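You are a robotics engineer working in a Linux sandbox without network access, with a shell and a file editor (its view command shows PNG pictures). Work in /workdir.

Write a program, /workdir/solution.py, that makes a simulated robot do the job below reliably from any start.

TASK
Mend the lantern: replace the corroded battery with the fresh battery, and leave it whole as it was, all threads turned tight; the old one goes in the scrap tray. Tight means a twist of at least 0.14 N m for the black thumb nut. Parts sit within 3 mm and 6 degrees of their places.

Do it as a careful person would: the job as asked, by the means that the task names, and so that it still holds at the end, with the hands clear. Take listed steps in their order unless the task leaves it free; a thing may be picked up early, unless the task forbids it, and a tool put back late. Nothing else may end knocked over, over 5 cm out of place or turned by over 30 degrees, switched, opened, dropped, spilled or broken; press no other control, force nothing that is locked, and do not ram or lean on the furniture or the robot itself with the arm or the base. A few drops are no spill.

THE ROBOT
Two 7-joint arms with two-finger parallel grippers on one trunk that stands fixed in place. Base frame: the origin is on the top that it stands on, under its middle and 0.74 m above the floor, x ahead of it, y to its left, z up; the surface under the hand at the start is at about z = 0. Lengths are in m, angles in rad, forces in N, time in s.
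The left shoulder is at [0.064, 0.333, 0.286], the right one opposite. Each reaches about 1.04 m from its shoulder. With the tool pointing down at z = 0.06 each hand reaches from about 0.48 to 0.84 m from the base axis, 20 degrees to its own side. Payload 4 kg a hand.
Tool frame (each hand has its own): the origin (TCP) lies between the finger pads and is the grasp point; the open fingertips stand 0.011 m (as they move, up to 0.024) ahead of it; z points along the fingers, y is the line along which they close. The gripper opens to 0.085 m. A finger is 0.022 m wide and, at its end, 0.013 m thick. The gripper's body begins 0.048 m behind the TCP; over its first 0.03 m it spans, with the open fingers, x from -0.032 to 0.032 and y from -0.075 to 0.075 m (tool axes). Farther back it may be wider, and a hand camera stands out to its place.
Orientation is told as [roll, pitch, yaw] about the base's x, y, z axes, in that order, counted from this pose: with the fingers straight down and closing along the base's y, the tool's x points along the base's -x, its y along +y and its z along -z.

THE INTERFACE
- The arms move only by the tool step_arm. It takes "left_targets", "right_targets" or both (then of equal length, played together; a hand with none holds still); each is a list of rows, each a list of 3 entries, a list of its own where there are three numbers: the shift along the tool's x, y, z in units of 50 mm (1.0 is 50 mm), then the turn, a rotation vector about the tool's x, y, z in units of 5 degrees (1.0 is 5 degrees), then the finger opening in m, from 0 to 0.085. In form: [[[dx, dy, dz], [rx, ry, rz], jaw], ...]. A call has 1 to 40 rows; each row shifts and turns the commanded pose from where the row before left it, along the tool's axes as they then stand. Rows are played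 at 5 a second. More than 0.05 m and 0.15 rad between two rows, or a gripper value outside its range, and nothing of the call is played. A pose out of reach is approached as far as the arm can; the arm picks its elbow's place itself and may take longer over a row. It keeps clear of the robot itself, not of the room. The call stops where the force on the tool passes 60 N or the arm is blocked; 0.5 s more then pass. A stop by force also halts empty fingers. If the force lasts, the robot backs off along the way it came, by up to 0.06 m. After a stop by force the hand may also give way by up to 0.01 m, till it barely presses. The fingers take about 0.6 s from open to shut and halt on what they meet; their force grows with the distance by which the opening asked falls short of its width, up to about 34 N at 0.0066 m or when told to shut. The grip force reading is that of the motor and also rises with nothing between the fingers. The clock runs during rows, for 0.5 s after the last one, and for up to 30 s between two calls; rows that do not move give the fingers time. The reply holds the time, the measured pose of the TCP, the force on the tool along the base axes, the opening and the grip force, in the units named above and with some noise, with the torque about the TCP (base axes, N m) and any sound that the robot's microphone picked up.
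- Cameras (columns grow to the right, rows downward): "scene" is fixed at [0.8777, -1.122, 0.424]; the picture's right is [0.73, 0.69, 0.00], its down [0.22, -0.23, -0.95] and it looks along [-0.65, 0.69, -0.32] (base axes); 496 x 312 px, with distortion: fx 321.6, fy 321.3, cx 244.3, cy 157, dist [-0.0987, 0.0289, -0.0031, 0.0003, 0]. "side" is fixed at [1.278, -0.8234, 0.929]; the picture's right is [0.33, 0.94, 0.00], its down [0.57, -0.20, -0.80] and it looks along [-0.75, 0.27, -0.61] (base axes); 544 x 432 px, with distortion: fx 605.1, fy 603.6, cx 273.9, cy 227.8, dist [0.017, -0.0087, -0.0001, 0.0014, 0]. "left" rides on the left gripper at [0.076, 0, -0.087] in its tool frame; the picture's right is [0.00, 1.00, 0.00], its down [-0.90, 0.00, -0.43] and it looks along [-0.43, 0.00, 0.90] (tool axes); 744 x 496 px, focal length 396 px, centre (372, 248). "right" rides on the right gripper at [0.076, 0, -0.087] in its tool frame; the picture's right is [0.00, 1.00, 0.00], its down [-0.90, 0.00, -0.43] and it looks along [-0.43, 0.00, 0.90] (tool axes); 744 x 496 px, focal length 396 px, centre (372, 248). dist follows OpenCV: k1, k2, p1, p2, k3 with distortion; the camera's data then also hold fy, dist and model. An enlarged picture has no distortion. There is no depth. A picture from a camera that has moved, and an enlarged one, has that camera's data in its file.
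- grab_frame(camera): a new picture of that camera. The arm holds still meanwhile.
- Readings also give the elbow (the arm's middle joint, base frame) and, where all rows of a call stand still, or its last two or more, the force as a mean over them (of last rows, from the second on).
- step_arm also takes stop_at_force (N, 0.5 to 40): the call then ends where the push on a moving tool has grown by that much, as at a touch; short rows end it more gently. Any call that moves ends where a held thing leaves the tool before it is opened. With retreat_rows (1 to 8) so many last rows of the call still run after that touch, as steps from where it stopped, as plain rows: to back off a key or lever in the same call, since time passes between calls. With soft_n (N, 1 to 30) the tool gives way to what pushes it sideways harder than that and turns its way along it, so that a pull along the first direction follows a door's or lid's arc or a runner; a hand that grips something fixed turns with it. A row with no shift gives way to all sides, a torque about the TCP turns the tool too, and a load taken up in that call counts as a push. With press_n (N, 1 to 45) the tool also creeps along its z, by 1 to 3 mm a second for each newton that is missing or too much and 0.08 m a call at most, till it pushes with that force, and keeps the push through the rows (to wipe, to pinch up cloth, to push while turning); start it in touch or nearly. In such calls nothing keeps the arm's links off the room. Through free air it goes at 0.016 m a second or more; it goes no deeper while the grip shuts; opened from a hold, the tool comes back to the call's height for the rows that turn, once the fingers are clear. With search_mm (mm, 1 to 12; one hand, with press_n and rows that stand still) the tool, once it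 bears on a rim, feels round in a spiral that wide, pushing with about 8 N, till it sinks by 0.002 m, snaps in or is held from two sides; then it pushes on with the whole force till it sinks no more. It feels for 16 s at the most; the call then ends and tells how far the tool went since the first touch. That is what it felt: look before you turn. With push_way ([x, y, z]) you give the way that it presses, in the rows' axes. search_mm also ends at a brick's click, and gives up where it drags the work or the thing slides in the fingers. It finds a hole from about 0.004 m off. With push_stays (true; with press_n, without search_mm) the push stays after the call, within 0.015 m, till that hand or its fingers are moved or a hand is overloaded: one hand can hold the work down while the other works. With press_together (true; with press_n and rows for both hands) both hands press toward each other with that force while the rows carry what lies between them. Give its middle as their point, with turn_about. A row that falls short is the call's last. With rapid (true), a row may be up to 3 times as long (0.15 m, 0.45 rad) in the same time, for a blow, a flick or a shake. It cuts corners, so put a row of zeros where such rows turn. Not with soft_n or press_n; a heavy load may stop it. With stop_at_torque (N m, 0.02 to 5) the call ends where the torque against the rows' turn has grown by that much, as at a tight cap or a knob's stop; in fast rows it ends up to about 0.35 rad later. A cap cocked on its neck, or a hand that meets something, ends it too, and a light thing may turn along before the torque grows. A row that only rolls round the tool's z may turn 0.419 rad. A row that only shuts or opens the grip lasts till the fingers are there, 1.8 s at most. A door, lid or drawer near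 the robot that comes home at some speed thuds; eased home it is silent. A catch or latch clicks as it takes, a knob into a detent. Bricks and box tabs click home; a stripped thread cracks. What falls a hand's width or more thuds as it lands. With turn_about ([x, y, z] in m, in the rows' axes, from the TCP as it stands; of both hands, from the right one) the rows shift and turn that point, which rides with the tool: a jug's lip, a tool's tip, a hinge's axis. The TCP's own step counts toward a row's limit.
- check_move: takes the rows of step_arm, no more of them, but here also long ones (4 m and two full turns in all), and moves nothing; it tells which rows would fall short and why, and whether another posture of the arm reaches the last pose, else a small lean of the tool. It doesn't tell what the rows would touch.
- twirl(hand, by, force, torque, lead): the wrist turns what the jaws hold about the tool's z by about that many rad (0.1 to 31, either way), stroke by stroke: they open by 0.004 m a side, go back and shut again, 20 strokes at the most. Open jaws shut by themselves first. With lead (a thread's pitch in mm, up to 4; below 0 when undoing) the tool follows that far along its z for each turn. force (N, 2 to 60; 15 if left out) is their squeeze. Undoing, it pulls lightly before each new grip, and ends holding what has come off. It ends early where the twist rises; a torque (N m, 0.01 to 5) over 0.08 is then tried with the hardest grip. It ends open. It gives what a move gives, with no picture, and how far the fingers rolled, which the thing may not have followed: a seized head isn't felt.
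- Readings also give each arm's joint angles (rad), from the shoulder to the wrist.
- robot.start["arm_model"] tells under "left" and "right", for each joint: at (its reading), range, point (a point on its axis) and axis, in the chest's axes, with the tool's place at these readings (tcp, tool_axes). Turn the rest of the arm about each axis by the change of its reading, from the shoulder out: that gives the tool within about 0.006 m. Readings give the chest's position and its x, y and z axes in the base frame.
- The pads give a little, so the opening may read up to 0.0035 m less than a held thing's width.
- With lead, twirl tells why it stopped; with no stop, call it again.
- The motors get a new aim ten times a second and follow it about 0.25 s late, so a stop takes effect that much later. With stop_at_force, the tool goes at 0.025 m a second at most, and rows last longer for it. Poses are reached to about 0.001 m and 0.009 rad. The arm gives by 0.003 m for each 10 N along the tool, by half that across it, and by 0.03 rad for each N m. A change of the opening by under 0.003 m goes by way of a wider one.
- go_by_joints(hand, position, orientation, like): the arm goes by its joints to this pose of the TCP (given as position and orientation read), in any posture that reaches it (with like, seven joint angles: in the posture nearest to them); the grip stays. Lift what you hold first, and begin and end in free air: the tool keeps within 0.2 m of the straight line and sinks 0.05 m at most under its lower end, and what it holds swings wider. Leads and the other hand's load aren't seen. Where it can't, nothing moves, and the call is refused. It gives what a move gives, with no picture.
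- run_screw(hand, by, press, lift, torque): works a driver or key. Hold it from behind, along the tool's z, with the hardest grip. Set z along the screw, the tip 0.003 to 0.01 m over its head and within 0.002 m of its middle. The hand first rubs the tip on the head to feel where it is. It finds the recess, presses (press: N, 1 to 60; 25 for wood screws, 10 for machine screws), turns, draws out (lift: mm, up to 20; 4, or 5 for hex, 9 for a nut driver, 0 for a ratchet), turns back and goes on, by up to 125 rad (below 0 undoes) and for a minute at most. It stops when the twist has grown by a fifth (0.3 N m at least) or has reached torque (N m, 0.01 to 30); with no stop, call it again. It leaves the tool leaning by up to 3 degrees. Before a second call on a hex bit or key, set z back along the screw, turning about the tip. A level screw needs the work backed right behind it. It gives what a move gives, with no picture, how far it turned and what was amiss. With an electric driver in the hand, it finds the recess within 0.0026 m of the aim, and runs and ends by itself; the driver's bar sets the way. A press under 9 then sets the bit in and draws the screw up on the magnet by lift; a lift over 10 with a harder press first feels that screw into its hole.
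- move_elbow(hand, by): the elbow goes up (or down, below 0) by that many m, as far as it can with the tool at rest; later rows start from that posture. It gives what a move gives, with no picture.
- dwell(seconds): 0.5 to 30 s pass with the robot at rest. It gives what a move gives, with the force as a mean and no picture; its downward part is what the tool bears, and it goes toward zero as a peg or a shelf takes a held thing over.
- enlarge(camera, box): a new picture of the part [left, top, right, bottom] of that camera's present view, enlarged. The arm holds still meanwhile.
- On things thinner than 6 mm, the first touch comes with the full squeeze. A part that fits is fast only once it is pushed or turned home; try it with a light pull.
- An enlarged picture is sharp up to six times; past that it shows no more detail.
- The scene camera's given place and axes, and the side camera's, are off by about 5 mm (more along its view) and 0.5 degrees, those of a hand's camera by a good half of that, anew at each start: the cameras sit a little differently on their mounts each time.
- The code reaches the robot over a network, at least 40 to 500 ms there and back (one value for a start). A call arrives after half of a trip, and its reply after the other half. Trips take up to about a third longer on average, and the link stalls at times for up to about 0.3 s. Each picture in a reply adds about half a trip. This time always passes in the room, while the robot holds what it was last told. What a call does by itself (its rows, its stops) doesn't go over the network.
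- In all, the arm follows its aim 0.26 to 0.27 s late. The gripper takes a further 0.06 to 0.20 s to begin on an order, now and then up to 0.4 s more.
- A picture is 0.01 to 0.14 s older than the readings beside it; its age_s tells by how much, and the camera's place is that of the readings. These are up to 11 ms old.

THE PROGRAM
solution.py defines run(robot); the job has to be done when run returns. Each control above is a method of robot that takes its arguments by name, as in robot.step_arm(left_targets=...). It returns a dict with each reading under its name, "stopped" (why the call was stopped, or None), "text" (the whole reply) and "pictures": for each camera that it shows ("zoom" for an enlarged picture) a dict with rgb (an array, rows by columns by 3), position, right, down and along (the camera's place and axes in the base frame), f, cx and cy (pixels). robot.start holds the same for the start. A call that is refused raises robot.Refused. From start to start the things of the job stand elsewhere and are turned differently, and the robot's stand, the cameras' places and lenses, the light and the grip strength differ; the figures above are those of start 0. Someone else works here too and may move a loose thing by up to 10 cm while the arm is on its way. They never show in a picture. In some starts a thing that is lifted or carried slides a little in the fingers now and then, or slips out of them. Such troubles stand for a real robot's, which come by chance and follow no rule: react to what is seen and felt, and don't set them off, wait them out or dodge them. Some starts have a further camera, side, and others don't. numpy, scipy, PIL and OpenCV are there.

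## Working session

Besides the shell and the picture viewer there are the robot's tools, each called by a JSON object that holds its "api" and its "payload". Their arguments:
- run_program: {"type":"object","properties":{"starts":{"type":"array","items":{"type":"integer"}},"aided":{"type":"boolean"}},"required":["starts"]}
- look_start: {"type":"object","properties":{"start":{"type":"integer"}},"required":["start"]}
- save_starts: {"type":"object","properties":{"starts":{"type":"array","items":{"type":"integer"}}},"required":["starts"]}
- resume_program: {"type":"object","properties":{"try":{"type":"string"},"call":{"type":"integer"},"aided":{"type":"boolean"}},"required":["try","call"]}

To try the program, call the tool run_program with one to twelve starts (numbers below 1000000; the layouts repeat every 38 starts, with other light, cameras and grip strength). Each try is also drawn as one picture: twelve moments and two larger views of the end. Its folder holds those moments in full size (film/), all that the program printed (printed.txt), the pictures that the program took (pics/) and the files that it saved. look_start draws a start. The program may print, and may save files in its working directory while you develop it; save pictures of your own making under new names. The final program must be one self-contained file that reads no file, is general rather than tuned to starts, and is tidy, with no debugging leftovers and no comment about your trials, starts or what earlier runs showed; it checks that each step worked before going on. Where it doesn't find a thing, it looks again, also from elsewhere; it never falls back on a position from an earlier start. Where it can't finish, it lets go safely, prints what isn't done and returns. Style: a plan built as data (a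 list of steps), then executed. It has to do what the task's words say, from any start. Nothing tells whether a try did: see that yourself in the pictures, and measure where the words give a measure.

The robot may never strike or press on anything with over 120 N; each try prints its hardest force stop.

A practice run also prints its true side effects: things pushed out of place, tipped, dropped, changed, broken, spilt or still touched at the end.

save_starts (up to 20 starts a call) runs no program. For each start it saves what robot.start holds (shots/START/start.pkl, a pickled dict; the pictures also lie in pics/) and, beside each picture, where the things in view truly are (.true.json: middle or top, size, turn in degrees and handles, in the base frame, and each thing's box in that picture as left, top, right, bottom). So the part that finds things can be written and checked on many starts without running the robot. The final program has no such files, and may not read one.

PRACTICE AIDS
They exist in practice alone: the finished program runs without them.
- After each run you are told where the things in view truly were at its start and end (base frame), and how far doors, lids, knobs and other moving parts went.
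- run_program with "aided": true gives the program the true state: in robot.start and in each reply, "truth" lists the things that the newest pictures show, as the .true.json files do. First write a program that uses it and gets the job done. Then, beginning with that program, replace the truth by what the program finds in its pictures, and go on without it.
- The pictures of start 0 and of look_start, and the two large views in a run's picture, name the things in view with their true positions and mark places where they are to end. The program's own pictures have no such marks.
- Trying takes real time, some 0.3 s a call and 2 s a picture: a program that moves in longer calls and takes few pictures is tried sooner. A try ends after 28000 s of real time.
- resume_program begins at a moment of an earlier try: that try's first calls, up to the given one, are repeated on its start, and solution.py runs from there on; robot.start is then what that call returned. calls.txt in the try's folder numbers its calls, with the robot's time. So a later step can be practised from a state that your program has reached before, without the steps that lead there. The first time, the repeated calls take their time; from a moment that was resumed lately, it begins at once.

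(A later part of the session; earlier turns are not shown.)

```bash
cd /workdir; cat src/c_vision.py; cat build.sh; cat dev/tail.py
```

```text
# ---------------------------------------------------------------- finding things in pictures

FLAT = np.array([0.03, 0.03, 1e-5, 1e-5, 1e-5, 0.5])
ASKEW = np.array([0.02, 0.02, 0.02, 0.2, 0.2, 0.5])
IN_HAND = np.array([0.001, 0.0003, 0.003, 0.005, 0.05, 0.05])
ROUND_IN_HAND = np.array([0.0005, 0.0003, 0.003, 1e-4, 1e-4, 1e-4])
MOUNT_PLAY = np.array([0.003, 0.003, 0.004, 0.006, 0.006, 0.006])


def tone(rgb, colour):
    """A value that is higher on a thing of that colour than beside it, by about 1 at a clear edge."""
    r, g, b = np.moveaxis(np.log(rgb + np.float32(10)), -1, 0)
    if colour == "red":
        return ramp(r - g, 0.4, 0.8)
    if colour == "blue":
        return ramp(b - r, 0.25, 0.6)
    if colour == "green":
        return ramp(g - r, 0.2, 0.5)
    if colour == "yellow":
        return ramp(g - b, 0.45, 0.9) * ramp(r - g, 0.75, 0.55) * ramp(r - g, -0.1, 0.05)
    if colour == "paper":
        return 4 * g + 8 * np.clip(r - b, -0.3, 0.3)
    if colour == "glass":
        return 65 * (b - r)
    if colour == "dark":
        return 2 * np.maximum(4.9 - np.maximum(np.maximum(r, g), b), 0) * ramp(np.abs(r - b), 0.7, 0.25)
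    return np.minimum(np.minimum(r, g), b) * {"light": 5, "any": 4, "glint": 12, "shade": -12}[colour]


def contrast(inside, outside, colour):
    step = np.nan_to_num(inside - outside)
    return np.clip(np.abs(step) if colour == "any" else step, -0.5, 1)


class View:
    """One picture, with the hand that took it blanked out. The camera sits off its given pose by `mount`."""

    def __init__(self, picture, arms=(), given=None, mount=None, fingers=()):
        self.rgb, self.arms, self.given = picture["rgb"], list(arms), given
        self.trued, self.mount = mount is not None, np.eye(4) if mount is None else mount
        if given is None:
            self.given = np.eye(4)
            self.given[:3] = np.column_stack([picture[key] for key in ("right", "down", "along", "position")])
        self.focal = picture["f"], picture.get("fy", picture["f"])
        self.centre = picture["cx"], picture["cy"]
        self.distortion = picture.get("dist")
        blank = np.zeros(self.rgb.shape[:2], np.uint8)
        for block in fingers:
            pixels = self.project(block.grid(0.01))
            pixels = pixels[pixels[:, 0] > -1e4].astype(np.int32)
            if len(pixels) > 2:
                cv2.fillConvexPoly(blank, cv2.convexHull(pixels), 1)
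        self.blank = cv2.dilate(blank, np.ones((13, 13), np.uint8)) > 0

    @property
    def pose(self):
        return self.given @ self.mount

    @property
    def eye(self):
        return self.pose[:3, 3]

    def project(self, points):
        local = carry(inverse(self.pose), points)
        depth = np.maximum(local[..., 2], 1e-3)
        x, y, valid = local[..., 0] / depth, local[..., 1] / depth, depth > 0.02
        if self.distortion is not None:
            k1, k2, p1, p2, k3 = self.distortion
            r2 = x * x + y * y
            k = 1 + r2 * (k1 + r2 * (k2 + r2 * k3))
            x, y = x * k + 2 * p1 * x * y + p2 * (r2 + 2 * x * x), y * k + p1 * (r2 + 2 * y * y) + 2 * p2 * x * y
            valid &= r2 < 1.6
        pixels = np.stack([x * self.focal[0] + self.centre[0] - 0.5, y * self.focal[1] + self.centre[1] - 0.5], -1)
        return np.where(valid[..., None], pixels, -1e4)

    def read(self, image, pixels):
        """The image's values at these pixels; not a number outside it or on the hand."""
        column, row = np.moveaxis(np.rint(pixels).astype(np.int32), -1, 0)
        inside = (column >= 0) & (column < image.shape[1]) & (row >= 0) & (row < image.shape[0])
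        column, row = column * inside, row * inside
        return np.where(inside & ~self.blank[row, column], image[row, column], np.nan)

    def shows(self, points, blocks=()):
        """Which of these points are in the picture with nothing in front of them."""
        towards = self.eye - points
        lifted = points + 0.003 * towards / np.linalg.norm(towards, axis=1)[:, None]
        return ((self.read(self.blank, self.project(points)) == 0)
                & ~hidden(list(blocks) + self.arms, self.eye, lifted, 0.0005))


def outline(block, eye, count):
    """The block's outline as seen from an eye (or from many), in the block's axes.

    Gives points, and the directions out of the outline and along it.
    """
    if block.lying:
        return flank_outline(block, eye, count)
    points, outward = block.ring(count)
    top, foot = points + block.half[2] * UP, points - block.half[2] * UP - block.taper * outward
    facing = ((eye[..., None, :] - top) * (2 * block.half[2] * outward - block.taper * UP)).sum(-1) > 0
    return np.where((facing == (eye[..., 2:] > 0))[..., None], foot, top), outward, np.cross(outward, UP)


def flank_outline(block, eye, count):
    """The outline of a cylinder seen from the side: two lines and two arcs."""
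    x, y, z = np.split(eye, 3, -1)
    run, (radius, _, half) = np.linspace(-0.75, 0.75, count // 4), block.half
    toward, spread = np.arctan2(y, x), np.arccos(radius / np.maximum(np.hypot(x, y), radius))
    angles = np.concatenate([toward + side * spread + 0 * run for side in (-1, 1)]
                            + [toward + PI * (side * z > half) + run * spread for side in (-1, 1)], -1)
    radial = np.stack([np.cos(angles), np.sin(angles), 0 * angles], -1)
    ends = np.repeat([0, 0, -1, 1], len(run))[:, None]
    heights = half * (ends + np.r_[run, run, 0 * run, 0 * run][:, None])
    return radius * radial + heights * UP, np.where(ends, ends * UP, radial), np.where(ends, np.cross(radial, UP), UP)


def edges(view, block, cover, reach):
    """Where the picture has edges near the block's outline.

    Gives points of the outline, how far off the edge is (pixels; not a number if there is none) and how many pixels
    it comes nearer for each metre that the point moves.
    """
    size = block.half[:2].sum() * view.focal[0] / np.linalg.norm(view.eye - block.pose[:3, 3])
    points, *ways = outline(block, block.local(view.eye), int(np.clip(size / 2, 12, 72)))
    points = carry(block.pose, points)
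    shown = view.shows(points, [other for other in cover if block.distance(other.pose[:3, 3]) > 0])
    points, (outward, along) = points[shown], (way[shown] @ block.pose[:3, :3].T for way in ways)
    if not len(points):
        return points, np.zeros(0), points
    pixels = view.project(points)
    slope = np.stack([view.project(points + 1e-5 * axis) - pixels for axis in np.eye(3)], -1) / 1e-5
    along = np.einsum("nij,nj->ni", slope, along)
    normal = np.c_[-along[:, 1], along[:, 0]] / np.linalg.norm(along, axis=1)[:, None]
    normal *= np.sign(np.einsum("ni,nij,nj->n", normal, slope, outward))[:, None]
    steps = np.arange(-reach - 3, reach + 4)
    line = (pixels[:, None] + steps[:, None] * normal[:, None]).astype(np.float32)
    beside = (along / np.linalg.norm(along, axis=1)[:, None])[:, None].astype(np.float32)
    rgb = np.mean([cv2.remap(view.rgb, line + side * beside, None, cv2.INTER_LINEAR, borderMode=cv2.BORDER_REPLICATE)
                   for side in (-1, 0, 1)], 0)
    value = tone(rgb, block.colour) + view.read(view.blank, line)
    inside, outside = value[:, 1:-5] + value[:, 2:-4], value[:, 4:-2] + value[:, 5:-1]
    strength = contrast(inside / 2, outside / 2, block.colour)
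    sharpness = np.linalg.norm(rgb[:, 2:-4] - rgb[:, 4:-2], axis=2)
    merit = (strength + 0.2 * sharpness / (sharpness.max(1)[:, None] + 1)) * (1 - 0.4 * np.abs(steps[3:-3]) / reach)
    best, each = merit.argmax(1), np.arange(len(points))
    window = rgb[each[:, None], best[:, None] + np.arange(7)]
    inner, outer = window[:, :2].mean(1), window[:, 5:].mean(1)
    share = np.einsum("nkc,nc->nk", window[:, 1:6] - outer[:, None], inner - outer)
    share = np.clip(share / (((inner - outer) ** 2).sum(1)[:, None] + 1), 0, 1)
    off = np.where(strength[each, best] > 0.3, steps[best + 3] - 2.5 + share.sum(1), np.nan)
    return points, off, np.einsum("ni,nij->nj", normal, slope)


def leverage(pose, points, pull):
    """How the pixel offsets answer to a small shift and turn of a frame that carries the points."""
    local = pull @ pose[:3, :3]
    return np.c_[local, np.cross(carry(inverse(pose), points), local)]


class Match:
    """A model fitted to the edges in some views, starting from a guess that is off by about `play` (level axes).

    If the camera that took the views has not been trued up, its mount is fitted as well.
    """

    def __init__(self, blocks, guess, views, cover, play=FLAT, reaches=(14, 8, 4, 3)):
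        views, loose = [copy.copy(view) for view in views], not views[0].trued
        level = frame(guess[:3, 3], heading(guess))
        self.pose, self.mount, lie = level, views[0].mount, inverse(level) @ guess
        spins = all(block.round and not block.lying for block in placed(blocks, lie))
        stiffness = 1 / np.r_[play[:5], 1e-5 if spins else play[5], MOUNT_PLAY] ** 2
        for reach in reaches:
            model = placed(blocks, self.pose @ lie)
            rows, offs = [np.zeros((0, 12))], [np.zeros(0)]
            for view, block in itertools.product(views, model):
                if block.colour:
                    points, off, pull = edges(view, block, model + cover, reach)
                    rows.append(np.c_[leverage(self.pose, points, pull), -leverage(view.pose, points, pull) * loose])
                    offs.append(off)
            rows, offs = np.vstack(rows), np.concatenate(offs)
            self.shown = len(offs)
            rows, offs = rows[np.isfinite(offs)], offs[np.isfinite(offs)]
            drift = np.r_[untwist(inverse(level) @ self.pose), untwist(self.mount) * loose]
            change = np.zeros(12)
            for width in np.array([1, 0.5, 0.3, 0.2]) * reach:
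                weights = 1 / (1 + ((offs - rows @ change) / width) ** 2) ** 2
                firmness = rows.T * weights @ rows + np.diag(stiffness)
                change = np.linalg.solve(firmness, rows.T @ (weights * offs) - stiffness * drift)
            self.pose, self.mount = self.pose @ twist(change[:6]), self.mount @ twist(change[6:])
            for view in views:
                view.mount = view.mount @ twist(change[6:])
        self.pose = self.pose @ lie
        self.hits = int((np.abs(offs - rows @ change) < 1.5).sum())
        self.share = self.hits / max(self.shown, 1)
        self.worth = self.hits * self.share
        self.doubt = np.sqrt(np.diag(np.linalg.inv(firmness[:6, :6])))

    @property
    def good(self):
        return self.share > 0.5 and self.hits >= 10 and self.doubt[:2].max() < 0.002

    @property
    def clear(self):
        """Good enough to be believed where the thing was not expected."""
        return self.good and self.share > 0.62 and self.worth > 14

    @property
    def absent(self):
        """The views show the place, but not the thing."""
        return self.shown >= 20 and self.share < 0.35


def main_block(blocks):
    """The block by which a model is looked for: the largest, then highest, of those with a plain outline."""
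    return max((block for block in blocks if block.colour not in (None, "paper", "glint")),
               key=lambda block: np.round([block.half[0] * block.half[1], block.bounds[1, 2]], 5).tolist())


def candidates(blocks, views, places, grain, count=5):
    """The poses, level at some of these places, in which the model's main outline matches the views best."""
    block = main_block(blocks)
    span = 2 * PI if block.pose[2, 2] < 0.9 else PI
    turns = 1 if block.round and not block.lying else int(span * np.hypot(*block.half[:2]) / grain) + 1
    images = [cv2.blur(tone(view.rgb, block.colour), (3, 3)) for view in views]

    def score(yaw, spots, points):
        turned, total = block.placed(frame(yaw=yaw)), np.zeros(len(spots))
        for view, image in zip(views, images):
            edge, outward, _ = outline(turned, turned.local(view.eye - spots), points)
            inside, outside = (view.read(image, view.project(carry(turned.pose, edge + side * grain * outward)
                                                             + spots[:, None])) for side in (-0.8, 0.8))
            total += contrast(inside, outside, block.colour).mean(1)
        return total

    found = []
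    for yaw in np.arange(turns) * span / turns:
        spots = places[np.argsort(-score(yaw, places, 12 if block.lying else 10))[:max(60, len(places) // 30)]]
        found += zip(-score(yaw, spots, 48), spots.tolist(), [yaw] * len(spots))
    poses = []
    for _, spot, yaw in sorted(found)[:1500]:
        if len(poses) < count and all(np.linalg.norm(pose[:3, 3] - spot) > 2.5 * grain
                                      or abs(np.sin(heading(pose) - yaw)) > 0.4 for pose in poses):
            poses.append(frame(spot, yaw))
    return poses


def lattice(middle, reach, spacing):
    line = np.arange(-reach, reach + 1e-6, spacing)
    return np.array([(x, y, 0) for x in line for y in line]) + middle
#!/bin/sh
# build.sh            -> dev/sol.py only
# build.sh dev [upto] [from] [run folder]  -> solution.py with the harness
# build.sh final      -> clean solution.py
cd /workdir
cat src/*.py > dev/sol.py
if [ "$1" = dev ]; then
  cat dev/sol.py dev/tail.py > solution.py
  echo "_UPTO, _FROM, _CK = ${2:-99}, ${3:-0}, '${4:-}'" >> solution.py
  echo "_DROPS = ${DROPS:-None}" >> solution.py
fi
if [ "$1" = final ]; then cp dev/sol.py solution.py; fi


# ================================================================ development harness
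import json, os, pickle, sys, time, traceback, zlib
cv2.setNumThreads(1)
_LOG = open("log.txt", "a", buffering=1)
_JS = open("log.jsonl", "a", buffering=1)
_TRUE = {"lantern": "red lantern body", "tray": "scrap tray", "leaflet": "leaflet", "fresh battery": "fresh battery",
         "corroded battery": "corroded battery", "bar": "yellow hold-down bar", "deck": "white lamp deck",
         "globe": "clear lantern globe", "hood": "red lantern hood", "first nut": "black thumb nut", "second nut": "black thumb nut"}
_S = dict(n=0, t=0.0, truth=[], pic=0, match=None, cpu=time.process_time())


def _log(*a):
    print(*a, file=_LOG)


def _where():
    return ">".join(f.name for f in traceback.extract_stack()[:-2] if f.filename == __file__ and not f.name.startswith("_")
                    and f.name not in ("run", "attempt", "play", "line", "f", "<module>", "<genexpr>"))[-70:]


class _Rec:
    def __init__(s, r):
        s._r, s.start, s.Refused = r, r.start, r.Refused
        _S["truth"] = r.start.get("truth", [])

    def __getattr__(s, n):
        def f(**k):
            t0, cpu = time.time(), time.process_time() - _S["cpu"]
            _S["n"] += 1
            try:
                r = getattr(s._r, n)(**k)
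            except s.Refused as e:
                _log("%4d REFUSED %s %s %s" % (_S["n"], n, _where(), str(e)[:200]))
                raise
            finally:
                _S["cpu"] = time.process_time()
            _S["t"] = r.get("time", _S["t"])
            if r.get("pictures") and "truth" in r:
                _S["truth"] = r["truth"]
            side = k.get("hand") or k.get("camera") or ("left" if "left_targets" in k else "right")
            text = "%4d t%.0f %s %s %s" % (_S["n"], _S["t"], n[:5], side[0], _where())
            if n == "grab_frame":
                _S["pic"] += 1
                text += " pic%d" % _S["pic"]
            else:
                text += " (%.4f %.4f %.4f) y%.2f w%.4f F(%.1f %.1f %.1f)" % (
                    *r[side + "_position"], r[side + "_orientation"][2], r[side + "_grip_width"],
                    *r.get(side + "_mean force", r[side + "_contact_force"]))
                if r.get("stopped"):
                    text += " STOP " + str(r["stopped"])[:110]
                extra = [l for l in r["text"].splitlines() if not l.startswith(("left", "right", "time", "chest", "truth", "head"))]
                if extra and not r.get("stopped"):
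                    text += " | " + " ".join(extra)[:200]
            _log(text + (" cpu%.1f" % cpu if cpu > 1 else ""))
            _JS.write(json.dumps(dict(n=_S["n"], call=n, args=k, real=time.time() - t0, where=_where(),
                                      reply={a: b for a, b in r.items() if a != "pictures"}),
                                 default=lambda o: np.asarray(o).tolist()) + "\n")
            return r
        return f


def _error(thing, pose):
    ts = [t for t in _S["truth"] if t["name"] == _TRUE[thing.name] and "foot_top_z" in t]
    if not ts or pose is None:
        return "(%.4f %.4f %.4f) %.1f" % (*pose[:3, 3], np.degrees(heading(pose))) if pose is not None else "None"
    t = min(ts, key=lambda t: np.linalg.norm(t["centre"][:2] - pose[:2, 3]))
    if thing.name == "leaflet":
        pose = pose @ frame((-0.137, 0.0735, 0))
    off = (pose[:3, 3] - [*t["centre"][:2], t["foot_top_z"][0]]) * 1000
    if thing.name == "bar":
        pose = pose @ frame(yaw=PI / 2)
    turn = (np.degrees(heading(pose)) - t["yaw"] + 90) % 180 - 90
    flip = abs(wrap(heading(pose) - np.radians(t["yaw"]))) > PI / 2
    return "ERR(%.1f %.1f %.1f) %.1f%s tilt %s/%.1f" % (*off, 0 if thing.round else turn, "F" * int(flip), t["tilt"],
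                                                         np.degrees(np.arccos(min(pose[2, 2], 1))))


def _stats(m):
    return "None" if m is None else "%s %d/%d doubt %.1f" % ("good" if m.good else "BAD", m.hits, m.shown, m.doubt[:2].max() * 1000)


def _patch(cls, name, after):
    old = getattr(cls, name)

    def _new(*a, **k):
        r = old(*a, **k)
        after(r, *a, **k)
        return r
    setattr(cls, name, _new)


_patch(Match, "__init__", lambda r, m, *a, **k: _S.update(match=m) if sys._getframe(2).f_code.co_name.startswith("sight") else
       _log("       confirm", _stats(m), np.round(untwist(inverse(a[1]) @ m.pose) * 1000, 1)) if sys._getframe(2).f_code.co_name == "confirm" else
       _log("       match", _stats(m), np.round(untwist(m.mount) * 1000, 1)) if sys._getframe(2).f_code.co_name in ("calibrate",) else None)
_patch(Scene, "sight", lambda r, s, t, *a, **k: _log("       sight", t.name, _stats(r), _error(t, t.pose)))
_patch(Scene, "sight_held", lambda r, s, t, *a, **k: _log("       held", t.name, r.good, _stats(r), _error(t, t.pose),
       "in hand", np.round(t.place[:3, 3] * 1000, 1) if t.held else ""))
_patch(Scene, "search", lambda r, s, t, *a, **k: _log("       search", t.name, _stats(r), _error(t, r.pose) if r else ""))


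class _Pickler(pickle.Pickler):
    def persistent_id(s, o):
        if isinstance(o, _Rec):
            return "robot"
        for name in ("LANTERN", "HOOD", "DECK", "GLOBE", "NUT", "BAR", "FRESH", "CORRODED", "TRAY", "LEAFLET", "FLOOR", "UNEXPLORED"):
            if o is globals().get(name):
                return name
        if isinstance(o, type) and globals().get(o.__name__) is o:
            return o.__name__
        if isinstance(o, np.ndarray) and o.dtype == np.uint8 and o.ndim == 3:
            return ("rgb", o.shape)
        if isinstance(o, np.ndarray) and o.dtype == bool and o.ndim == 2 and o.size > 1e5:
            return ("blank", o.shape, zlib.compress(o.tobytes()))


def _load(path, robot):
    class U(pickle.Unpickler):
        def persistent_load(s, name):
            if name[0] == "blank":
                return np.frombuffer(zlib.decompress(name[2]), bool).reshape(name[1])
            return robot if name == "robot" else np.zeros(name[1], np.uint8) if isinstance(name, tuple) else globals()[name]
    return U(open(path, "rb")).load()


def _traced(index, words, step):
    def _step(job, *a):
        _log("==== %d %s (call %d)" % (index, words, _S["n"]))
        if not os.path.exists("ck%02d.pkl" % index):
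            _Pickler(open("ck%02d.pkl" % index, "wb")).dump(job)
        try:
            step(job, *a)
        except Trouble as e:
            _log("!!!! TROUBLE", e, [(f.name, f.lineno) for f in traceback.extract_tb(sys.exc_info()[2])][1:])
            raise
        finally:
            _S["job"] = job
    return _step


_INJ = dict(left=None, thing=None, done=set())
_RNG = np.random.default_rng()


def _inject_setup(chance, only):
    line, swing, take = Arm.line, Arm.swing, Job.take

    def _take(job, thing, *a):
        key = (thing.name, thing.base is None)
        _INJ["left"] = None
        if key not in _INJ["done"] and _RNG.random() < chance and (not only or thing.name in only):
            _INJ.update(left=_RNG.uniform(0.015, 0.4) if thing.base is not None else _RNG.uniform(0.015, 0.6), thing=thing)
        _INJ["done"].add(key)
        return take(job, thing, *a)

    def _drop(arm, poses):
        thing, jaw = _INJ["thing"], arm.jaw
        _INJ["left"] = None
        rows = [arm.row(*np.split(untwist(inverse(one) @ other), 2)) for one, other in zip(poses, poses[1:])]
        for row in rows[1:]:
            row[2] = thing.width + 0.005
        _log("#### INJECT", thing.name, "at", np.round((poses[2] @ thing.place)[:3, 3], 3), "speed %.2f" % (apart(*poses[:2])[0] * 5),
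             "from lantern %.2f" % np.hypot(*(poses[2] - _S["J"].lantern.pose)[:2, 3]))
        arm.play(rows)
        arm.jaw = thing.width + 0.005
        arm.play(arm.still(2))
        arm.grip(jaw)
        raise Trouble("INJECTED %s" % thing.name)

    def _line(arm, goal, step=0.02, **k):
        d = apart(arm.pose, goal)[0]
        if _INJ["left"] is not None and _INJ["thing"].base is arm and d > 0.012:
            if _INJ["left"] < d:
                _INJ["left"], share = None, _INJ["left"] / d
                start, ds = arm.pose, min(step / d, 0.3)
                share = min(share, 1 - 3 * ds)
                line(arm, between(start, goal, share), step, **k)
                _drop(arm, [between(start, goal, share + i * ds) for i in range(4)])
            _INJ["left"] -= d
        return line(arm, goal, step, **k)

    def _swing(arm, goal):
        if _INJ["left"] is not None and _INJ["thing"].base is arm:
            d, angle = apart(arm.pose, arm.chain.forward(goal)[0])
            if _INJ["left"] < d:
                start, ds = arm.joints, min(0.022 / d, 0.08 / max(angle, 0.01), 0.3)
                share = min(_INJ["left"] / d, 1 - 3 * ds)
                _INJ["left"] = None
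                swing(arm, start + share * (goal - start))
                _drop(arm, [arm.chain.forward(start + (share + i * ds) * (goal - start))[0] for i in range(4)])
            _INJ["left"] -= d
        return swing(arm, goal)

    Arm.line, Arm.swing, Job.take = _line, _swing, _take
    _patch(Job, "__init__", lambda r, job, *a: _S.update(J=job))
    _patch(Scene, "trace", lambda r, s, t, *a: _log("       trace", t.name, r, _error(t, t.pose), t.base and t.base.name,
           [(np.round(q["centre"], 3).tolist(), q["tilt"]) for q in _S["truth"] if q["name"] == _TRUE[t.name] and "tilt" in q]))


_run = run


def run(robot):
    global PLAN, Job
    t0, robot = time.time(), _Rec(robot)
    PLAN = [(words, _traced(i, words, step), *a) for i, (words, step, *a) in enumerate(PLAN)][_FROM:_UPTO]
    if _DROPS:
        _inject_setup(*_DROPS)
    if _CK:
        job = _load("/workdir/runs/%s/ck%02d.pkl" % (_CK, _FROM), robot)
        reply = robot.dwell(seconds=0.5)
        for arm in job.scene.arms:
            arm.note(reply)
        _S["J"] = job
        real, Job = Job, lambda _: job
    try:
        _run(robot)
    except Exception:
        _log(traceback.format_exc())
        print(traceback.format_exc()[-900:])
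    if "job" in _S:
        if _CK:
            Job = real
        _Pickler(open("ckend.pkl", "wb")).dump(_S["job"])
    print("sim %.0f real %.0f cpu %.0f calls %d pics %d" % (_S["t"], time.time() - t0, time.process_time(), _S["n"], _S["pic"]))
```

```bash
cd /workdir; diff dev/src_e11/g_job.py src/g_job.py; cat dev/f2.py; cat dev/fk.sh; cat dev/ck.py; ls dev
```

```text
122,123c122,126
<         """Looks for a thing that has fallen: near by from two sides at a time, and then all over the table."""
<         if not any(len(views) > 1 and self.scene.trace(thing, views[-2:]) for views in self.close_views(thing, 4)):
---
>         """Looks for a thing that has fallen, near by and else all over the table, and then closely where it is."""
>         def traced():
>             return any(len(views) > 1 and self.scene.trace(thing, views[-2:]) for views in self.close_views(thing, 4))
> 
>         if not traced():
124a128,129
>         if not traced():
>             raise Trouble(f"the {thing.name} is not to be made out")
176c181
<         depth = as_balls(self.scene.model(thing))[:, 2].max() - grip[2, 3] + 0.04
---
>         depth = as_balls(placed(self.scene.model(thing), thing.pose))[:, 2].max() - (thing.pose @ grip)[2, 3] + 0.04
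193,194c198,199
<         base = thing.base
<         threaded = thing.blocks is NUT and base is self.lantern and np.hypot(*(thing.place - thing.seat)[:2, 3]) < 0.006
---
>         base, upright_nut = thing.base, thing.blocks is NUT and not thing.lying
>         threaded = upright_nut and base is self.lantern and np.hypot(*(thing.place - thing.seat)[:2, 3]) < 0.006
202c207
<         turn = heading(inverse(thing.pose) @ arm.pose @ DOWN) if thing.blocks is NUT else 0
---
>         turn = heading(inverse(thing.pose) @ arm.pose @ DOWN) if upright_nut else 0
280c285
<         thing.stand(base, pose)
---
>         (thing.rest if thing.lying else thing.stand)(base, pose)
304a310
>         self.planner.barred_places.append(disc(0.08, 0, 0.05, *place[:2, 3]))
305a312,328
>         self.planner.barred_places.pop()
> 
>     def stand_up(self, thing):
>         """Stands up a round thing that lies on its side; it may first have to be laid in a better place."""
>         if thing.blocks is GLOBE and thing.dropped_at is not None and not thing.held:
>             # Its ends look alike, but it fell over with its top away from where it came down.
>             if carry(inverse(thing.pose), thing.dropped_at)[2] > 0.035:
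>                 thing.rest(thing.base, thing.pose @ frame((0, 0, 0.07), pitch=PI))
>         turners = self.planner.priced(thing.turners)
>         for _ in range(3):
>             if not thing.held:
>                 self.pick_up(thing, turners)
>             self.set_aside(thing, turners)
>             self.look_at(thing)
>             if not thing.lying:
>                 return
>         raise Trouble(f"the {thing.name} does not stay upright")
359,362c382
<         arm.play(arm.still(2), press_n=8)
<         arm.play(arm.roll(0.8, 0.1), press_n=8)
<         arm.play(arm.relax() + arm.roll(2 * SWEEP - 0.8) + arm.still(2))
<         for stroke in range(1, 25):
---
>         for stroke in range(25):
367,368c387,392
<             self.regrip(arm, shifted(start, min(stroke * PITCH * SWEEP / PI, 0.005) * UP), -SWEEP)
<             arm.play(arm.still() + arm.roll(2 * SWEEP) + arm.still(2))
---
>             if stroke:
>                 self.regrip(arm, shifted(start, min(stroke * PITCH * SWEEP / PI, 0.005) * UP), -SWEEP)
>             else:
>                 arm.play(arm.still(4), press_n=8)
>                 arm.play(arm.roll(0.8, 0.1), press_n=8)
>             arm.play(arm.relax() + arm.roll(SWEEP - arm.rolled) + arm.still(2), stop_at_torque=0.18)
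449c473
<         if part.base in (self.lantern, self.tray):
---
>         if not part.held and (part.pose[2, 3] > 0.003 or tilt(part.pose) > 0.2):
493c517
<         x, y, z = thing.pose[:3, 3]
---
>         x, y, z = thing.dropped_at = thing.pose[:3, 3]
520c544
<         """Lifts the hands clear, and finds what has been lost."""
---
>         """Lifts the hands clear, finds what has been lost, and stands up what has fallen over."""
525a550,552
>         for thing in self.things.values():
>             if thing.lying:
>                 self.stand_up(thing)
"""Replays the first traces after each drop."""
from ds import *
from multiprocessing import Pool
def upgrade(j):
    """old checkpoints: take the new models"""
    for new in job_things():
        t=j.things[new.name]
        for k,v in new.__dict__.items():
            if k not in('base','place','gripped','seat'): setattr(t,k,v)
    j.scene.stand=POST+[b for a in j.scene.arms for b in a.chain.column()]
    for a in j.scene.arms:
        if a.view is not None: a.view.arms=[]
    j.planner.ground=FLOOR
    return j
def cases(d):
    step=None; n=None; grabs=[]; out=[]; first=0; at=None
    for l in open(d+'/log.txt'):
        m=re.match(r'==== (\d+)',l)
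        if m: step=int(m.group(1))
        m=re.match(r'\s*(\d+) t\d+ grab_',l)
        if m: grabs.append(int(m.group(1)))
        m=re.match(r'#### INJECT (.*) at \[(.*?)\]',l)
        if m: first=0; at=np.array(m.group(2).split(),float)
        if 'left the tool' in l and 'TROUBLE' in l: first=0; at=None
        m=re.match(r'\s+trace (.*) (True|False)',l)
        if m:
            first+=1
            if first<=3: out.append((d,step,m.group(1),grabs[-2:],at,m.group(2)))
    return out
def setup(c):
    d,step,name,ns,at,old=c
    j=upgrade(loadck(d+'/ck%02d.pkl'%step)); P={x[0]['n']:x for x in pics(d)}; V=[]
    for n in ns:
        arm=j.scene.arms[P[n][0]['args']['camera']=='right']; v=view(P[n],arm.mount if arm.mount is not None else np.eye(4)); v.trued=arm.mount is not None; V.append(v)
    t=j.things[name]
    if at is None: at=np.array([0.308,-0.254,0.19])
    t.rest(None,frame(at,heading(t.pose))); j.note_loss(t)
    T=[q for n in sorted(P) if n>=ns[0]-6 for q in P[n][2]['truth'] if q['name']==TRUE[name] and n<=ns[1]+60 and n>=ns[0]]
    others=[o for o in j.things.values() if o is not t and o.blocks is t.blocks]
    T=[q for q in T if all(np.linalg.norm(o.pose[:2,3]-q['centre'][:2])>0.015 for o in others)]
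    return j,t,V,T[0] if T else None
def err(t,pose,q):
    if q is None: return '?'
    c=carry(pose,[[0,0,q['size'][2]/2]])[0]
    return 'err %s tilt %.0f/%d'%(np.round((c-q['centre'])*1000,1),np.degrees(tilt(pose)),q['tilt'])
def work(c):
    cv2.setNumThreads(1); j,t,V,q=setup(c); best=[]; old=Scene.best_of
    def bo(s,th,ms): best.extend(ms); return old(s,th,ms)
    Scene.best_of=bo; t0=time.time(); ok=j.scene.trace(t,V); Scene.best_of=old
    best.sort(key=lambda m:-m.worth); rival=next((m for m in best[1:] if np.arccos(np.clip(m.pose[:3,2]@best[0].pose[:3,2],-1,1))>0.4 or apart(m.pose,best[0].pose)[0]>0.02),None)
    print(c[0].split('start')[1],c[3],t.name,'old',c[5],'|',ok and err(t,t.pose,q),ok and '%d/%d'%(best[0].hits,best[0].shown),ok and t.base and t.base.name,'rival',rival and '%d/%d t%.0f'%(rival.hits,rival.shown,np.degrees(tilt(rival.pose))),'%.0fs'%(time.time()-t0),'' if ok else q and (q['centre'],q['tilt']),flush=True)
    return [draw(v,placed(t.blocks,t.pose),j.scene.solids(t)) for v in V] if ok else [v.rgb for v in V]
if __name__=='__main__':
    CS=[c for s in eval(sys.argv[1]) for c in cases(rundir(int(os.environ.get('RUN',31)),s)) if len(sys.argv)<3 or sys.argv[2] in c[2]]
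    with Pool(2) as p: R=p.map(work,CS,1)
    show(sum(R,[])[:16],4,480)
#!/bin/sh
cd /workdir/dev; SEED=$1 python -u fake.py "$2" 99 2>&1 | sed 's/fi>r se>r ho>r gl>r de>r ba>r/R/; s/fi>l se>l ho>l gl>l de>l ba>l/L/; s/ back0.000.0.00//; s/cal4 //g; s/pics [0-9]* //' | cut -c1-200
from mkworld import *
import sol
from sol import *
np.set_printoptions(suppress=True,linewidth=200,precision=3)
def ck(run,s,k): return loadck(rundir(run,s)+'/ck%s.pkl'%(k if k=='end' else '%02d'%k))
def names(j,arm,*but):
    s=j.scene; idle=s.other(arm)
    out=[t.name+str(i) for t in s.things.values() if t.known and not any(b in (arm,*but) for b in t.bearers) for i,_ in enumerate(t.blocks)]
    return out+['stand%d'%i for i in range(len(s.stand))]+['wall']+['idle%d'%i for i in range(4)]
def why(j,arm,pose,hand,*but):
    q=arm.chain.solve(pose); sp=arm.chain.span(pose)
    if q is None: return 'noIK span %.3f roll %.2f'%(sp,wrap(heading(pose)-arm.chain.bearing(pose[:3,3])))
    g=gaps(j.planner.obstacles(arm,*but),arm.balls(q,hand)); N=names(j,arm,*but)
    return 'span %.3f q7 %.2f post %s '%(sp,q[6],j.planner.posture(arm,pose) is not None)+' '.join('%s %.3f'%(N[i],g[i]) for i in np.argsort(g)[:2])
def whyaccess(j,t):
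    for _,arm,grip in j.planner.holds(t,t.base):
        tool=t.pose@grip; but=(t,t.base) if t.base is j.lantern else (t,)
        print(t.name,arm.side,t.pose[:3,3],why(j,arm,tool,hand_balls(t.opening),*but),'|',why(j,arm,hover(tool,t.base),hand_balls(t.opening),*but))
a1.py
a2.py
a3.py
base_e9.txt
bench.py
bias.py
bias2.py
bias3.py
c1.py
ck.py
creep.py
ds.py
e1.py
e2.py
e3.py
e4.py
e5.py
e6.py
e7.py
e8.py
e9.py
el.py
f1.py
f2.py
f3.py
f4.py
f5.py
f6.py
fake.py
fk.sh
fw.py
geo.py
h1.py
h2.py
held.py
l1.py
l2.py
lay.py
mkworld.py
mount0.npy
moved.py
o1.py
o1.txt
o1s.txt
o2.py
o2.txt
rv.py
slides.py
sol.py
src_e10
src_e11
src_e2
src_e7
src_e8
src_e9
stats.py
sub.py
surv.py
sw.py
t1.py
t2.py
t3.py
t4.py
t5.py
t6.py
t7.py
tables.pkl
tail.py
tr.py
tri.py
v1.py
v2.py
v3.py
v4.py
vt.py
w.py
world.pkl
x1.py
x10.py
x11.py
x2.py
x3.py
x4.py
x5.py
x6.py
x7.py
x8.py
x9.py
xlib.py
```

```bash
cd /workdir; cat dev/fake.py; cat dev/bench.py; cat dev/f5.py
```

```text
"""Kinematic stand-in for the robot: tests the planner alone, with true places instead of pictures."""
import sys,time,pickle,os,traceback
os.environ['OMP_NUM_THREADS']='1'; os.environ['OPENBLAS_NUM_THREADS']='1'
sys.path.insert(0,'/workdir/dev')
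import sol,geo
from sol import *
cv2.setNumThreads(1)
NAMES={'lantern':'red lantern body','tray':'scrap tray','leaflet':'leaflet','fresh battery':'fresh battery'}
WORLD=pickle.load(open('/workdir/dev/world.pkl','rb')) if os.path.exists('/workdir/dev/world.pkl') else {}
class Fake:
    class Refused(Exception): pass
    def __init__(s,n): s.start=geo.load(n); s.t=0; s.pics=0; s.log=[]
    def grab_frame(s,camera): s.pics+=1; s.t+=1.4; return dict(pictures={camera:s.start['pictures'][camera]})
def line(a,goal,step=0.02,**o):
    d=apart(a.pose,goal)[0]; a.robot.t+=0.9+(d/0.025 if 'stop_at_force' in o else d/step/5)
    q=a.chain.solve(goal)
    if q is None:
        print('   line: no IK',np.round(goal[:3,3],3),round(a.chain.span(goal),3)); return True
    track(a,[between(a.pose,goal,k) for k in np.linspace(0,1,int(d/0.02)+2)])
    a.pose,a.joints=goal,q; return False
def track(a,poses):
    j=a.robot.job
    for t in j.scene.riders(a):
        P=np.array([(p@t.place)[:3,3] for p in poses]); j.paths.append((t.name,P,Hazard(j.scene,t).at((P[1:]+P[:-1])/2) if np.ptp(P[:,:2],axis=0).max()>0.01 else 0))
def exposure(j):
    L=off=edge=high=higher=risk=0; s=j.scene
    for n,P,H in j.paths:
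        d=np.linalg.norm(np.diff(P,axis=0),axis=1); M=(P[1:]+P[:-1])/2
        L+=d.sum(); off+=d[~s.on_table(M,0.01)].sum(); edge+=d[~s.on_table(M,0.06)].sum()
        far=np.hypot(*(M-j.work)[:,:2].T)>0.15
        high+=d[(M[:,2]>0.13)&far].sum(); higher+=d[(M[:,2]>0.25)&far].sum(); risk+=(H*np.linalg.norm(np.diff(P,axis=0)[:,:2],axis=1)).sum()
    return L,off,edge,high,higher,risk
def swing(a,q):
    track(a,[a.chain.forward(k)[0] for k in np.linspace(a.joints,q,15)])
    a.robot.t+=1+3*np.abs(q-a.joints).max(); a.pose,a.joints=a.chain.forward(q)[0],q; a.robot.log.append((a.side,q))
def grip(a,j):
    a.width=j+0.009 if j<a.jaw and j>0.004 and round(j+0.009,4) in(0.047,0.0215,0.0135,0.016,0.024,0.058) else j; a.jaw=j; a.robot.t+=1
Arm.line,Arm.swing,Arm.grip=line,swing,grip
Arm.holds=lambda a,w:True
_view=Scene.view
def view(s,arm,picture=None):
    v=_view(s,arm)
    if not hasattr(arm,'v0'): arm.v0=1
    pass
    v2=v; v2.trued=True
    arm.view=v2; return v2
Scene.view=view
class M: pass
def search(s,thing,views,middle,reach):
    P=s.truth.get(thing.name)
    if P is None: return None
    m=M(); m.pose=P; m.worth=views[0].shows(carry(P,thing.blocks[0].grid(0.03))).mean()
    s.vis.setdefault(thing.name,[]).append(round(m.worth,1))
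    return m if m.worth>0.5 else None
Scene.search=search
M.good=True; M.absent=False
Scene.sight=lambda s,t,v:M
Scene.sight_held=lambda s,t:M
Scene.confirm=lambda *a:None
_ft=Scene.find_table
def ft(s,views):
    if s.table is None:
        if s.n in WORLD: s.table=WORLD[s.n]['table']
        else: _ft(s,views)
Scene.find_table=ft
Job.check_grip=lambda *a:None
class FM:
    def __init__(s,model,pose,views,*a,**k): s.pose=pose; s.mount=np.eye(4); s.share=1
_cal=Job.calibrate
def cal(j,arm,thing):
    old,sol.Match=sol.Match,FM; p=j.robot.pics
    try: return _cal(j,arm,thing)
    finally: sol.Match=old; j.notes.append('cal%d'%(j.robot.pics-p))
Job.calibrate=cal
def fc(j):
    j.look_at(j.lantern,j.planner.worker)
Job.find_contacts=fc
def lower(j,thing,goal): thing.base.go(goal@inverse(thing.place),stop_at_force=3); j.robot.t+=5
Job.set_down=lower
Job.insert=lambda j,t:lower(j,t,frame((j.lantern.pose@t.seat)[:3,3],heading(t.pose if t.blocks is NUT else j.lantern.pose@t.seat)))
def unscrew(j,nut,arm): j.robot.t+=90; arm.go(arm.chain.upright(arm.pose[:3,3],SWEEP))
Job.unscrew=unscrew
def screw_on(j,nut,arm): j.robot.t+=90; j.insert(nut)
Job.screw_on=screw_on
def tighten(j,name):
    nut,arm=j.things[name],j.planner.worker
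    j.reach_for(nut,arm,inverse(nut.pose)@arm.chain.upright(nut.pose[:3,3]+0.0295*UP,1.0)); arm.go(hover(arm.pose,j.lantern)); j.robot.t+=10
Job.tighten=tighten
_put=Job.put
def put(j,thing,base,place):
    arm=thing.base; _put(j,thing,base,place)
    if base is None: j.notes.append('%s>%s'%(thing.name[:2],arm.side[0])); j.parked.append([b.placed(thing.pose) for b in thing.blocks])
Job.put=put
_reach=Job.reach_for
def reach(j,thing,arm,grip):
    if thing.base is None and thing.name==j.victim:
        j.victim=None; j.travel(arm,hover(thing.pose@grip,None)); s=j.scene
        for _ in range(100):
            a=j.rng.uniform(0,2*PI); P=shifted(thing.pose,j.rng.uniform(0.05,0.1)*np.array([np.cos(a),np.sin(a),0]))@frame(yaw=0 if thing.round else j.rng.uniform(-0.15,0.15))
            B=moved_balls(P,as_balls(s.model(thing)))
            if clearance(s.solids(thing)+s.stand,B)>0.008 and s.on_table(B[:,:3],0.005).all():
                thing.place=P; j.notes.append('MOVED %s(%.2f,%.2f)'%(thing.name,*P[:2,3])); raise Trouble('moved')
    if not np.allclose(grip[2,2],-1,atol=0.01): j.notes.append('lean%.2f'%np.arccos(-grip[2,2]))
    _reach(j,thing,arm,grip)
Job.reach_for=reach
def slide(j,thing):
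    way=j.planner.slide(thing)
    if way is None: raise Trouble('no slide')
    arm,press,goal=way; j.hover_over(thing,arm,press); j.notes.append('SLIDE %s %s %.2f lean%.2f'%(thing.name,arm.side[0],apart(goal,thing.pose)[0],np.arccos(-press[2,2])))
    thing.place=goal; arm.go(hover(goal@press,None)); j.look_at(thing)
Job.slide=slide
def one(n,upto=99,seed=None,verbose=False):
    r=Fake(n); j=Job(r); T=geo.truth(n); s=j.scene; s.n=n; s.vis={}; j.notes=[]; j.parked=[]; j.paths=[]; r.job=j; j.work=np.zeros(3)
    j.rng=np.random.default_rng([n,seed or 0]); j.victim=None if seed is None else j.rng.choice(['lantern','fresh battery','fresh battery','bar','deck','globe','hood','first nut','second nut'])
    s.truth={k:frame((*T[v]['centre'][:2],0),np.radians(T[v]['yaw'])) for k,v in NAMES.items() if v in T}
    if 'leaflet' in s.truth: s.truth['leaflet']=s.truth['leaflet']@frame((0.137,-0.0735,0))
    if n in WORLD: s.truth.update({k:v for k,v in WORLD[n].items() if k!='table'})
    t0=time.time(); ok=True
    for words,step,*a in PLAN[:upto]:
        step=getattr(Job,step.__name__); t1=time.time()
        j.planner.unbar()
        for k in range(3):
            try:
                if k: j.recover()
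                step(j,*a); break
            except Trouble as e:
                if str(e)!='moved': print('  ',n,words,':',e)
        else: ok=False; break
        if 'room' in words: j.work=j.lantern.pose[:3,3]; j.notes.append('W=%s d%.2f r%.2f'%(j.planner.worker.side[0],apart(j.origin,j.lantern.pose)[0],j.planner.worker.chain.radius(j.lantern.pose[:3,3]))); j.parked.append([b.placed(j.lantern.pose) for b in LANTERN])
        if verbose: print(words,'t=%.0f cpu %.1f'%(r.t,time.time()-t1))
    if ok and upto>22: j.notes.append('back%.3f/%.2f'%apart(j.origin,j.lantern.pose))
    if not ok: pickle.dump(n,open('/tmp/failed','wb'))
    if verbose==2: return j
    print(n,'OK' if ok else 'FAIL','t=%.0f pics %d cpu %.0f'%(r.t,r.pics,time.time()-t0),'L%.1f off%.2f edge%.2f hi%.1f/%.1f R%.0f'%exposure(j),len(j.overviews)-4,' '.join(j.notes),s.vis if upto<3 else '',flush=True)
    return j
def plot(j,res=0.0042,W=400,H=260):
    s=j.scene; im=np.full((H,W,3),40,np.uint8); Ti=inverse(s.table)
    def px(p): q=carry(Ti,p); return np.rint(np.stack([W/2+q[...,0]/res,H/2-32-q[...,1]/res],-1)).astype(np.int32)
    def poly(b,c,fill=True):
        h=cv2.convexHull(px(b.grid(0.01)))
        cv2.fillConvexPoly(im,h,c) if fill else cv2.polylines(im,[h],True,c,1)
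    poly(TABLE[0].placed(s.table),(170,170,170))
    for a in s.arms:
        for r in(0.25,0.65): cv2.circle(im,tuple(px(a.chain.shoulder).tolist()),int(r/res),(120,120,120),1)
        poly(a.chain.column()[0],(255,255,255)); poly(a.solids(a.home)[3],(90,90,90),False)
    for b in POST[:2]: poly(b,(0,0,0))
    for k,c in(('leaflet',(200,230,230)),('tray',(255,80,0)),('fresh battery',(30,30,30)),('lantern',(0,0,220))):
        if k in s.truth:
            for b in s.things[k].blocks[:4 if k=='leaflet' else 2]: poly(b.placed(s.truth[k]),c)
    for P in j.parked: poly(max(P,key=lambda b:b.half[0]*b.half[1]),(0,120,0) if len(P)<8 else (0,0,255),False)
    for n,P,_ in j.paths:
        for p,q in zip(P,P[1:]): cv2.line(im,tuple(px(p).tolist()),tuple(px(q).tolist()),(0,200,0) if p[2]<0.13 else (0,140,255) if p[2]<0.25 else (255,0,255),1)
    cv2.putText(im,'%d %s'%(s.n,j.notes[0] if j.notes else ''),(3,H-8),0,0.5,(0,255,255),1)
    return im
def work(a):
    import signal
    def h(*a): raise TimeoutError
    signal.signal(signal.SIGALRM,h); signal.alarm(500)
    try: return plot(one(*a))
    except Exception: print(a,'CRASH',[(f.name,f.lineno) for f in traceback.extract_tb(sys.exc_info()[2])][2:10],repr(sys.exc_info()[1]),flush=True); return np.zeros((260,400,3),np.uint8)
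def many(ns,upto=99,shift=None):
    from multiprocessing import Pool
    with Pool(2) as p: ims=p.map(work,[(n,upto,shift) for n in ns],1)
    while len(ims)%4: ims.append(ims[0]*0)
    cv2.imwrite('/workdir/pics/t.png',np.vstack([np.hstack(ims[i:i+4]) for i in range(0,len(ims),4)]))
if __name__=='__main__':
    if len(sys.argv)>3: one(eval(sys.argv[1])[0],int(sys.argv[2]),eval(os.environ.get('SEED','None')),verbose=True)
    else: many(eval(sys.argv[1]),int(sys.argv[2]) if len(sys.argv)>2 else 99,eval(os.environ.get('SEED','None')))
from ds import *
from multiprocessing import Pool
import collections
STEP={'fresh battery':12,'bar':13,'deck':14,'globe':15,'hood':16,'second nut':17,'first nut':18}
def refresh(j):
    for new in job_things():
        j.things[new.name].blocks=new.blocks; j.things[new.name].grain=new.grain
def work(a):
    d,names,neg=a; cv2.setNumThreads(1); out=[]; rng=np.random.default_rng(1)
    P=pics(d); J={}; steps=[]
    for l in open(d+'/log.txt'):
        m=re.match(r'==== (\d+) .*call (\d+)',l)
        if m: steps.append((int(m.group(2)),int(m.group(1))))
    for x in P:
        n=x[0]['n']; step=max(k for c,k in steps if c<n); w=x[0]['where']
        name=next((k for k,v in STEP.items() if v==step),None)
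        if name is None or not('reach_for' in w or 'look_at' in w or 'hunt' in w): continue
        j=loadck(d+'/ck%02d.pkl'%step); s=j.scene; arm=s.arms[x[0]['args']['camera']=='right']
        v=view(x,arm.mount if arm.mount is not None else np.eye(4)); v.trued=arm.mount is not None
        def truepose(t):
            T=[q for q in x[2]['truth'] if q['name']==TRUE[t.name] and 'foot_top_z' in q]
            if not T: return None
            q=min(T,key=lambda q:np.linalg.norm(q['centre'][:2]-t.pose[:2,3]))
            return frame((*q['centre'][:2],q['foot_top_z'][0]),np.radians(q['yaw']))
        if not neg:
            t=s.things[name]; T=truepose(t)
            if name not in names or T is None or T[2,3]>0.002 or 'reach_for' not in w: continue
            t0=time.time(); m=s.search(t,[v],T[:3,3]+rng.uniform(-0.07,0.07,3),0.15)
            out.append((name,'%s:%d'%(d.split('start')[1],n),m and (np.hypot(*(m.pose-T)[:2,3]),m.hits,m.share,abs(wrap(heading(m.pose)-heading(T)))>2),time.time()-t0))
        elif 'hover_over' in w or 'look_at' in w:
            mid=v.eye+v.pose[:3,2]*v.eye[2]/-v.pose[2,2]
            for k in names:
                t=s.things[k]
                if t.base is not None or np.hypot(*(t.pose[:2,3]-mid[:2]))<0.28 or rng.random()<0.5: continue
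                T=truepose(t)
                if T is not None and np.hypot(*(T[:2,3]-mid[:2]))<0.28: continue
                t0=time.time(); m=s.search(t,[v],mid,0.15)
                out.append((k,'%s:%d'%(d.split('start')[1],n),m and (1,m.hits,m.share,m.pose[:2,3].round(2)),time.time()-t0))
    return out
if __name__=='__main__':
    runs=sys.argv[1].split(','); neg=sys.argv[2]=='neg'; names=sys.argv[3].split(',') if len(sys.argv)>3 else list(STEP)+['lantern','tray']*neg
    ds=sorted(sum([glob.glob('/workdir/runs/%s_start*'%r) for r in runs],[]))
    with Pool(2) as p: R=sum(p.map(work,[(d,names,neg) for d in ds],1),[])
    for k in names:
        r=[x for x in R if x[0]==k]
        if not r: continue
        ok=[x[2] for x in r if x[2] and x[2][0]<0.004]
        print(k,len(r),'ok',len(ok),'share',np.percentile([o[2] for o in ok],[0,10,50]).round(2) if ok else '','hits',min([o[1] for o in ok],default=0),'flips',sum(bool(o[3]) for o in ok) if 'batt' in k else '','t %.1f'%np.mean([x[3] for x in r]),
              '\n   none',[x[1] for x in r if not x[2]] if not neg else '','\n   wrong',['%s %.0fmm %d %.2f'%(x[1],x[2][0]*1000,x[2][1],x[2][2]) for x in r if x[2] and x[2][0]>=0.004])
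from f4 import *
import sol
L=lyingviews(sys.argv[1],eval(sys.argv[2]))
def work(a):
    cv2.setNumThreads(1); s,n,j,t,v,q=L[a]; rng=np.random.default_rng(a); t0=time.time()
    t.rest(None,frame((*(np.array(q['centre'][:2])+rng.uniform(-0.1,0.1,2)),0)))
    m=j.scene.search(t,[v],t.pose[:3,3],0.15)
    return s,n,np.linalg.norm(v.eye-q['centre']),m and (np.linalg.norm(carry(m.pose,[[0,0,q['size'][2]/2]])[0]-q['centre']),m.hits,m.shown,np.degrees(tilt(m.pose))-q['tilt'],np.degrees(np.arctan2(*m.pose[1::-1,2]))),time.time()-t0
def run(tag):
    with Pool(2) as p: R=p.map(work,range(len(L)),1)
    ok=[r for r in R if r[3] and r[3][0]<0.008 and abs(r[3][3])<20]
    print(tag,len(R),'ok',len(ok),'near ok %d/%d'%(sum(r[2]<0.4 for r in ok),sum(r[2]<0.4 for r in R)),'err %.1f'%(1000*np.median([r[3][0] for r in ok])),'share',np.percentile([r[3][1]/r[3][2] for r in ok],(10,50)).round(2),'t %.1f'%np.mean([r[4] for r in R]),
       'wrong',['%d:%d %.0fmm %d/%d t%.0f'%(r[0],r[1],r[3][0]*1000,*r[3][1:4]) for r in R if r[3] and r not in ok],flush=True)
    if os.environ.get('V'): print([(r[0],r[1],float(round(r[2],2)),r[3] and (round(r[3][4]),r[3][1],r[3][2])) for r in R])
if __name__=='__main__':
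    if len(sys.argv)>3:
        old=sol.tone
        for gain,kb in eval(sys.argv[3]):
            def tone(rgb,colour):
                if colour!='glass': return old(rgb,colour)
                r,g,b=np.moveaxis(np.log(rgb+np.float32(10)),-1,0); return gain*(b-r)+kb*b
            sol.tone=tone; run((gain,kb))
    else: run('')
```

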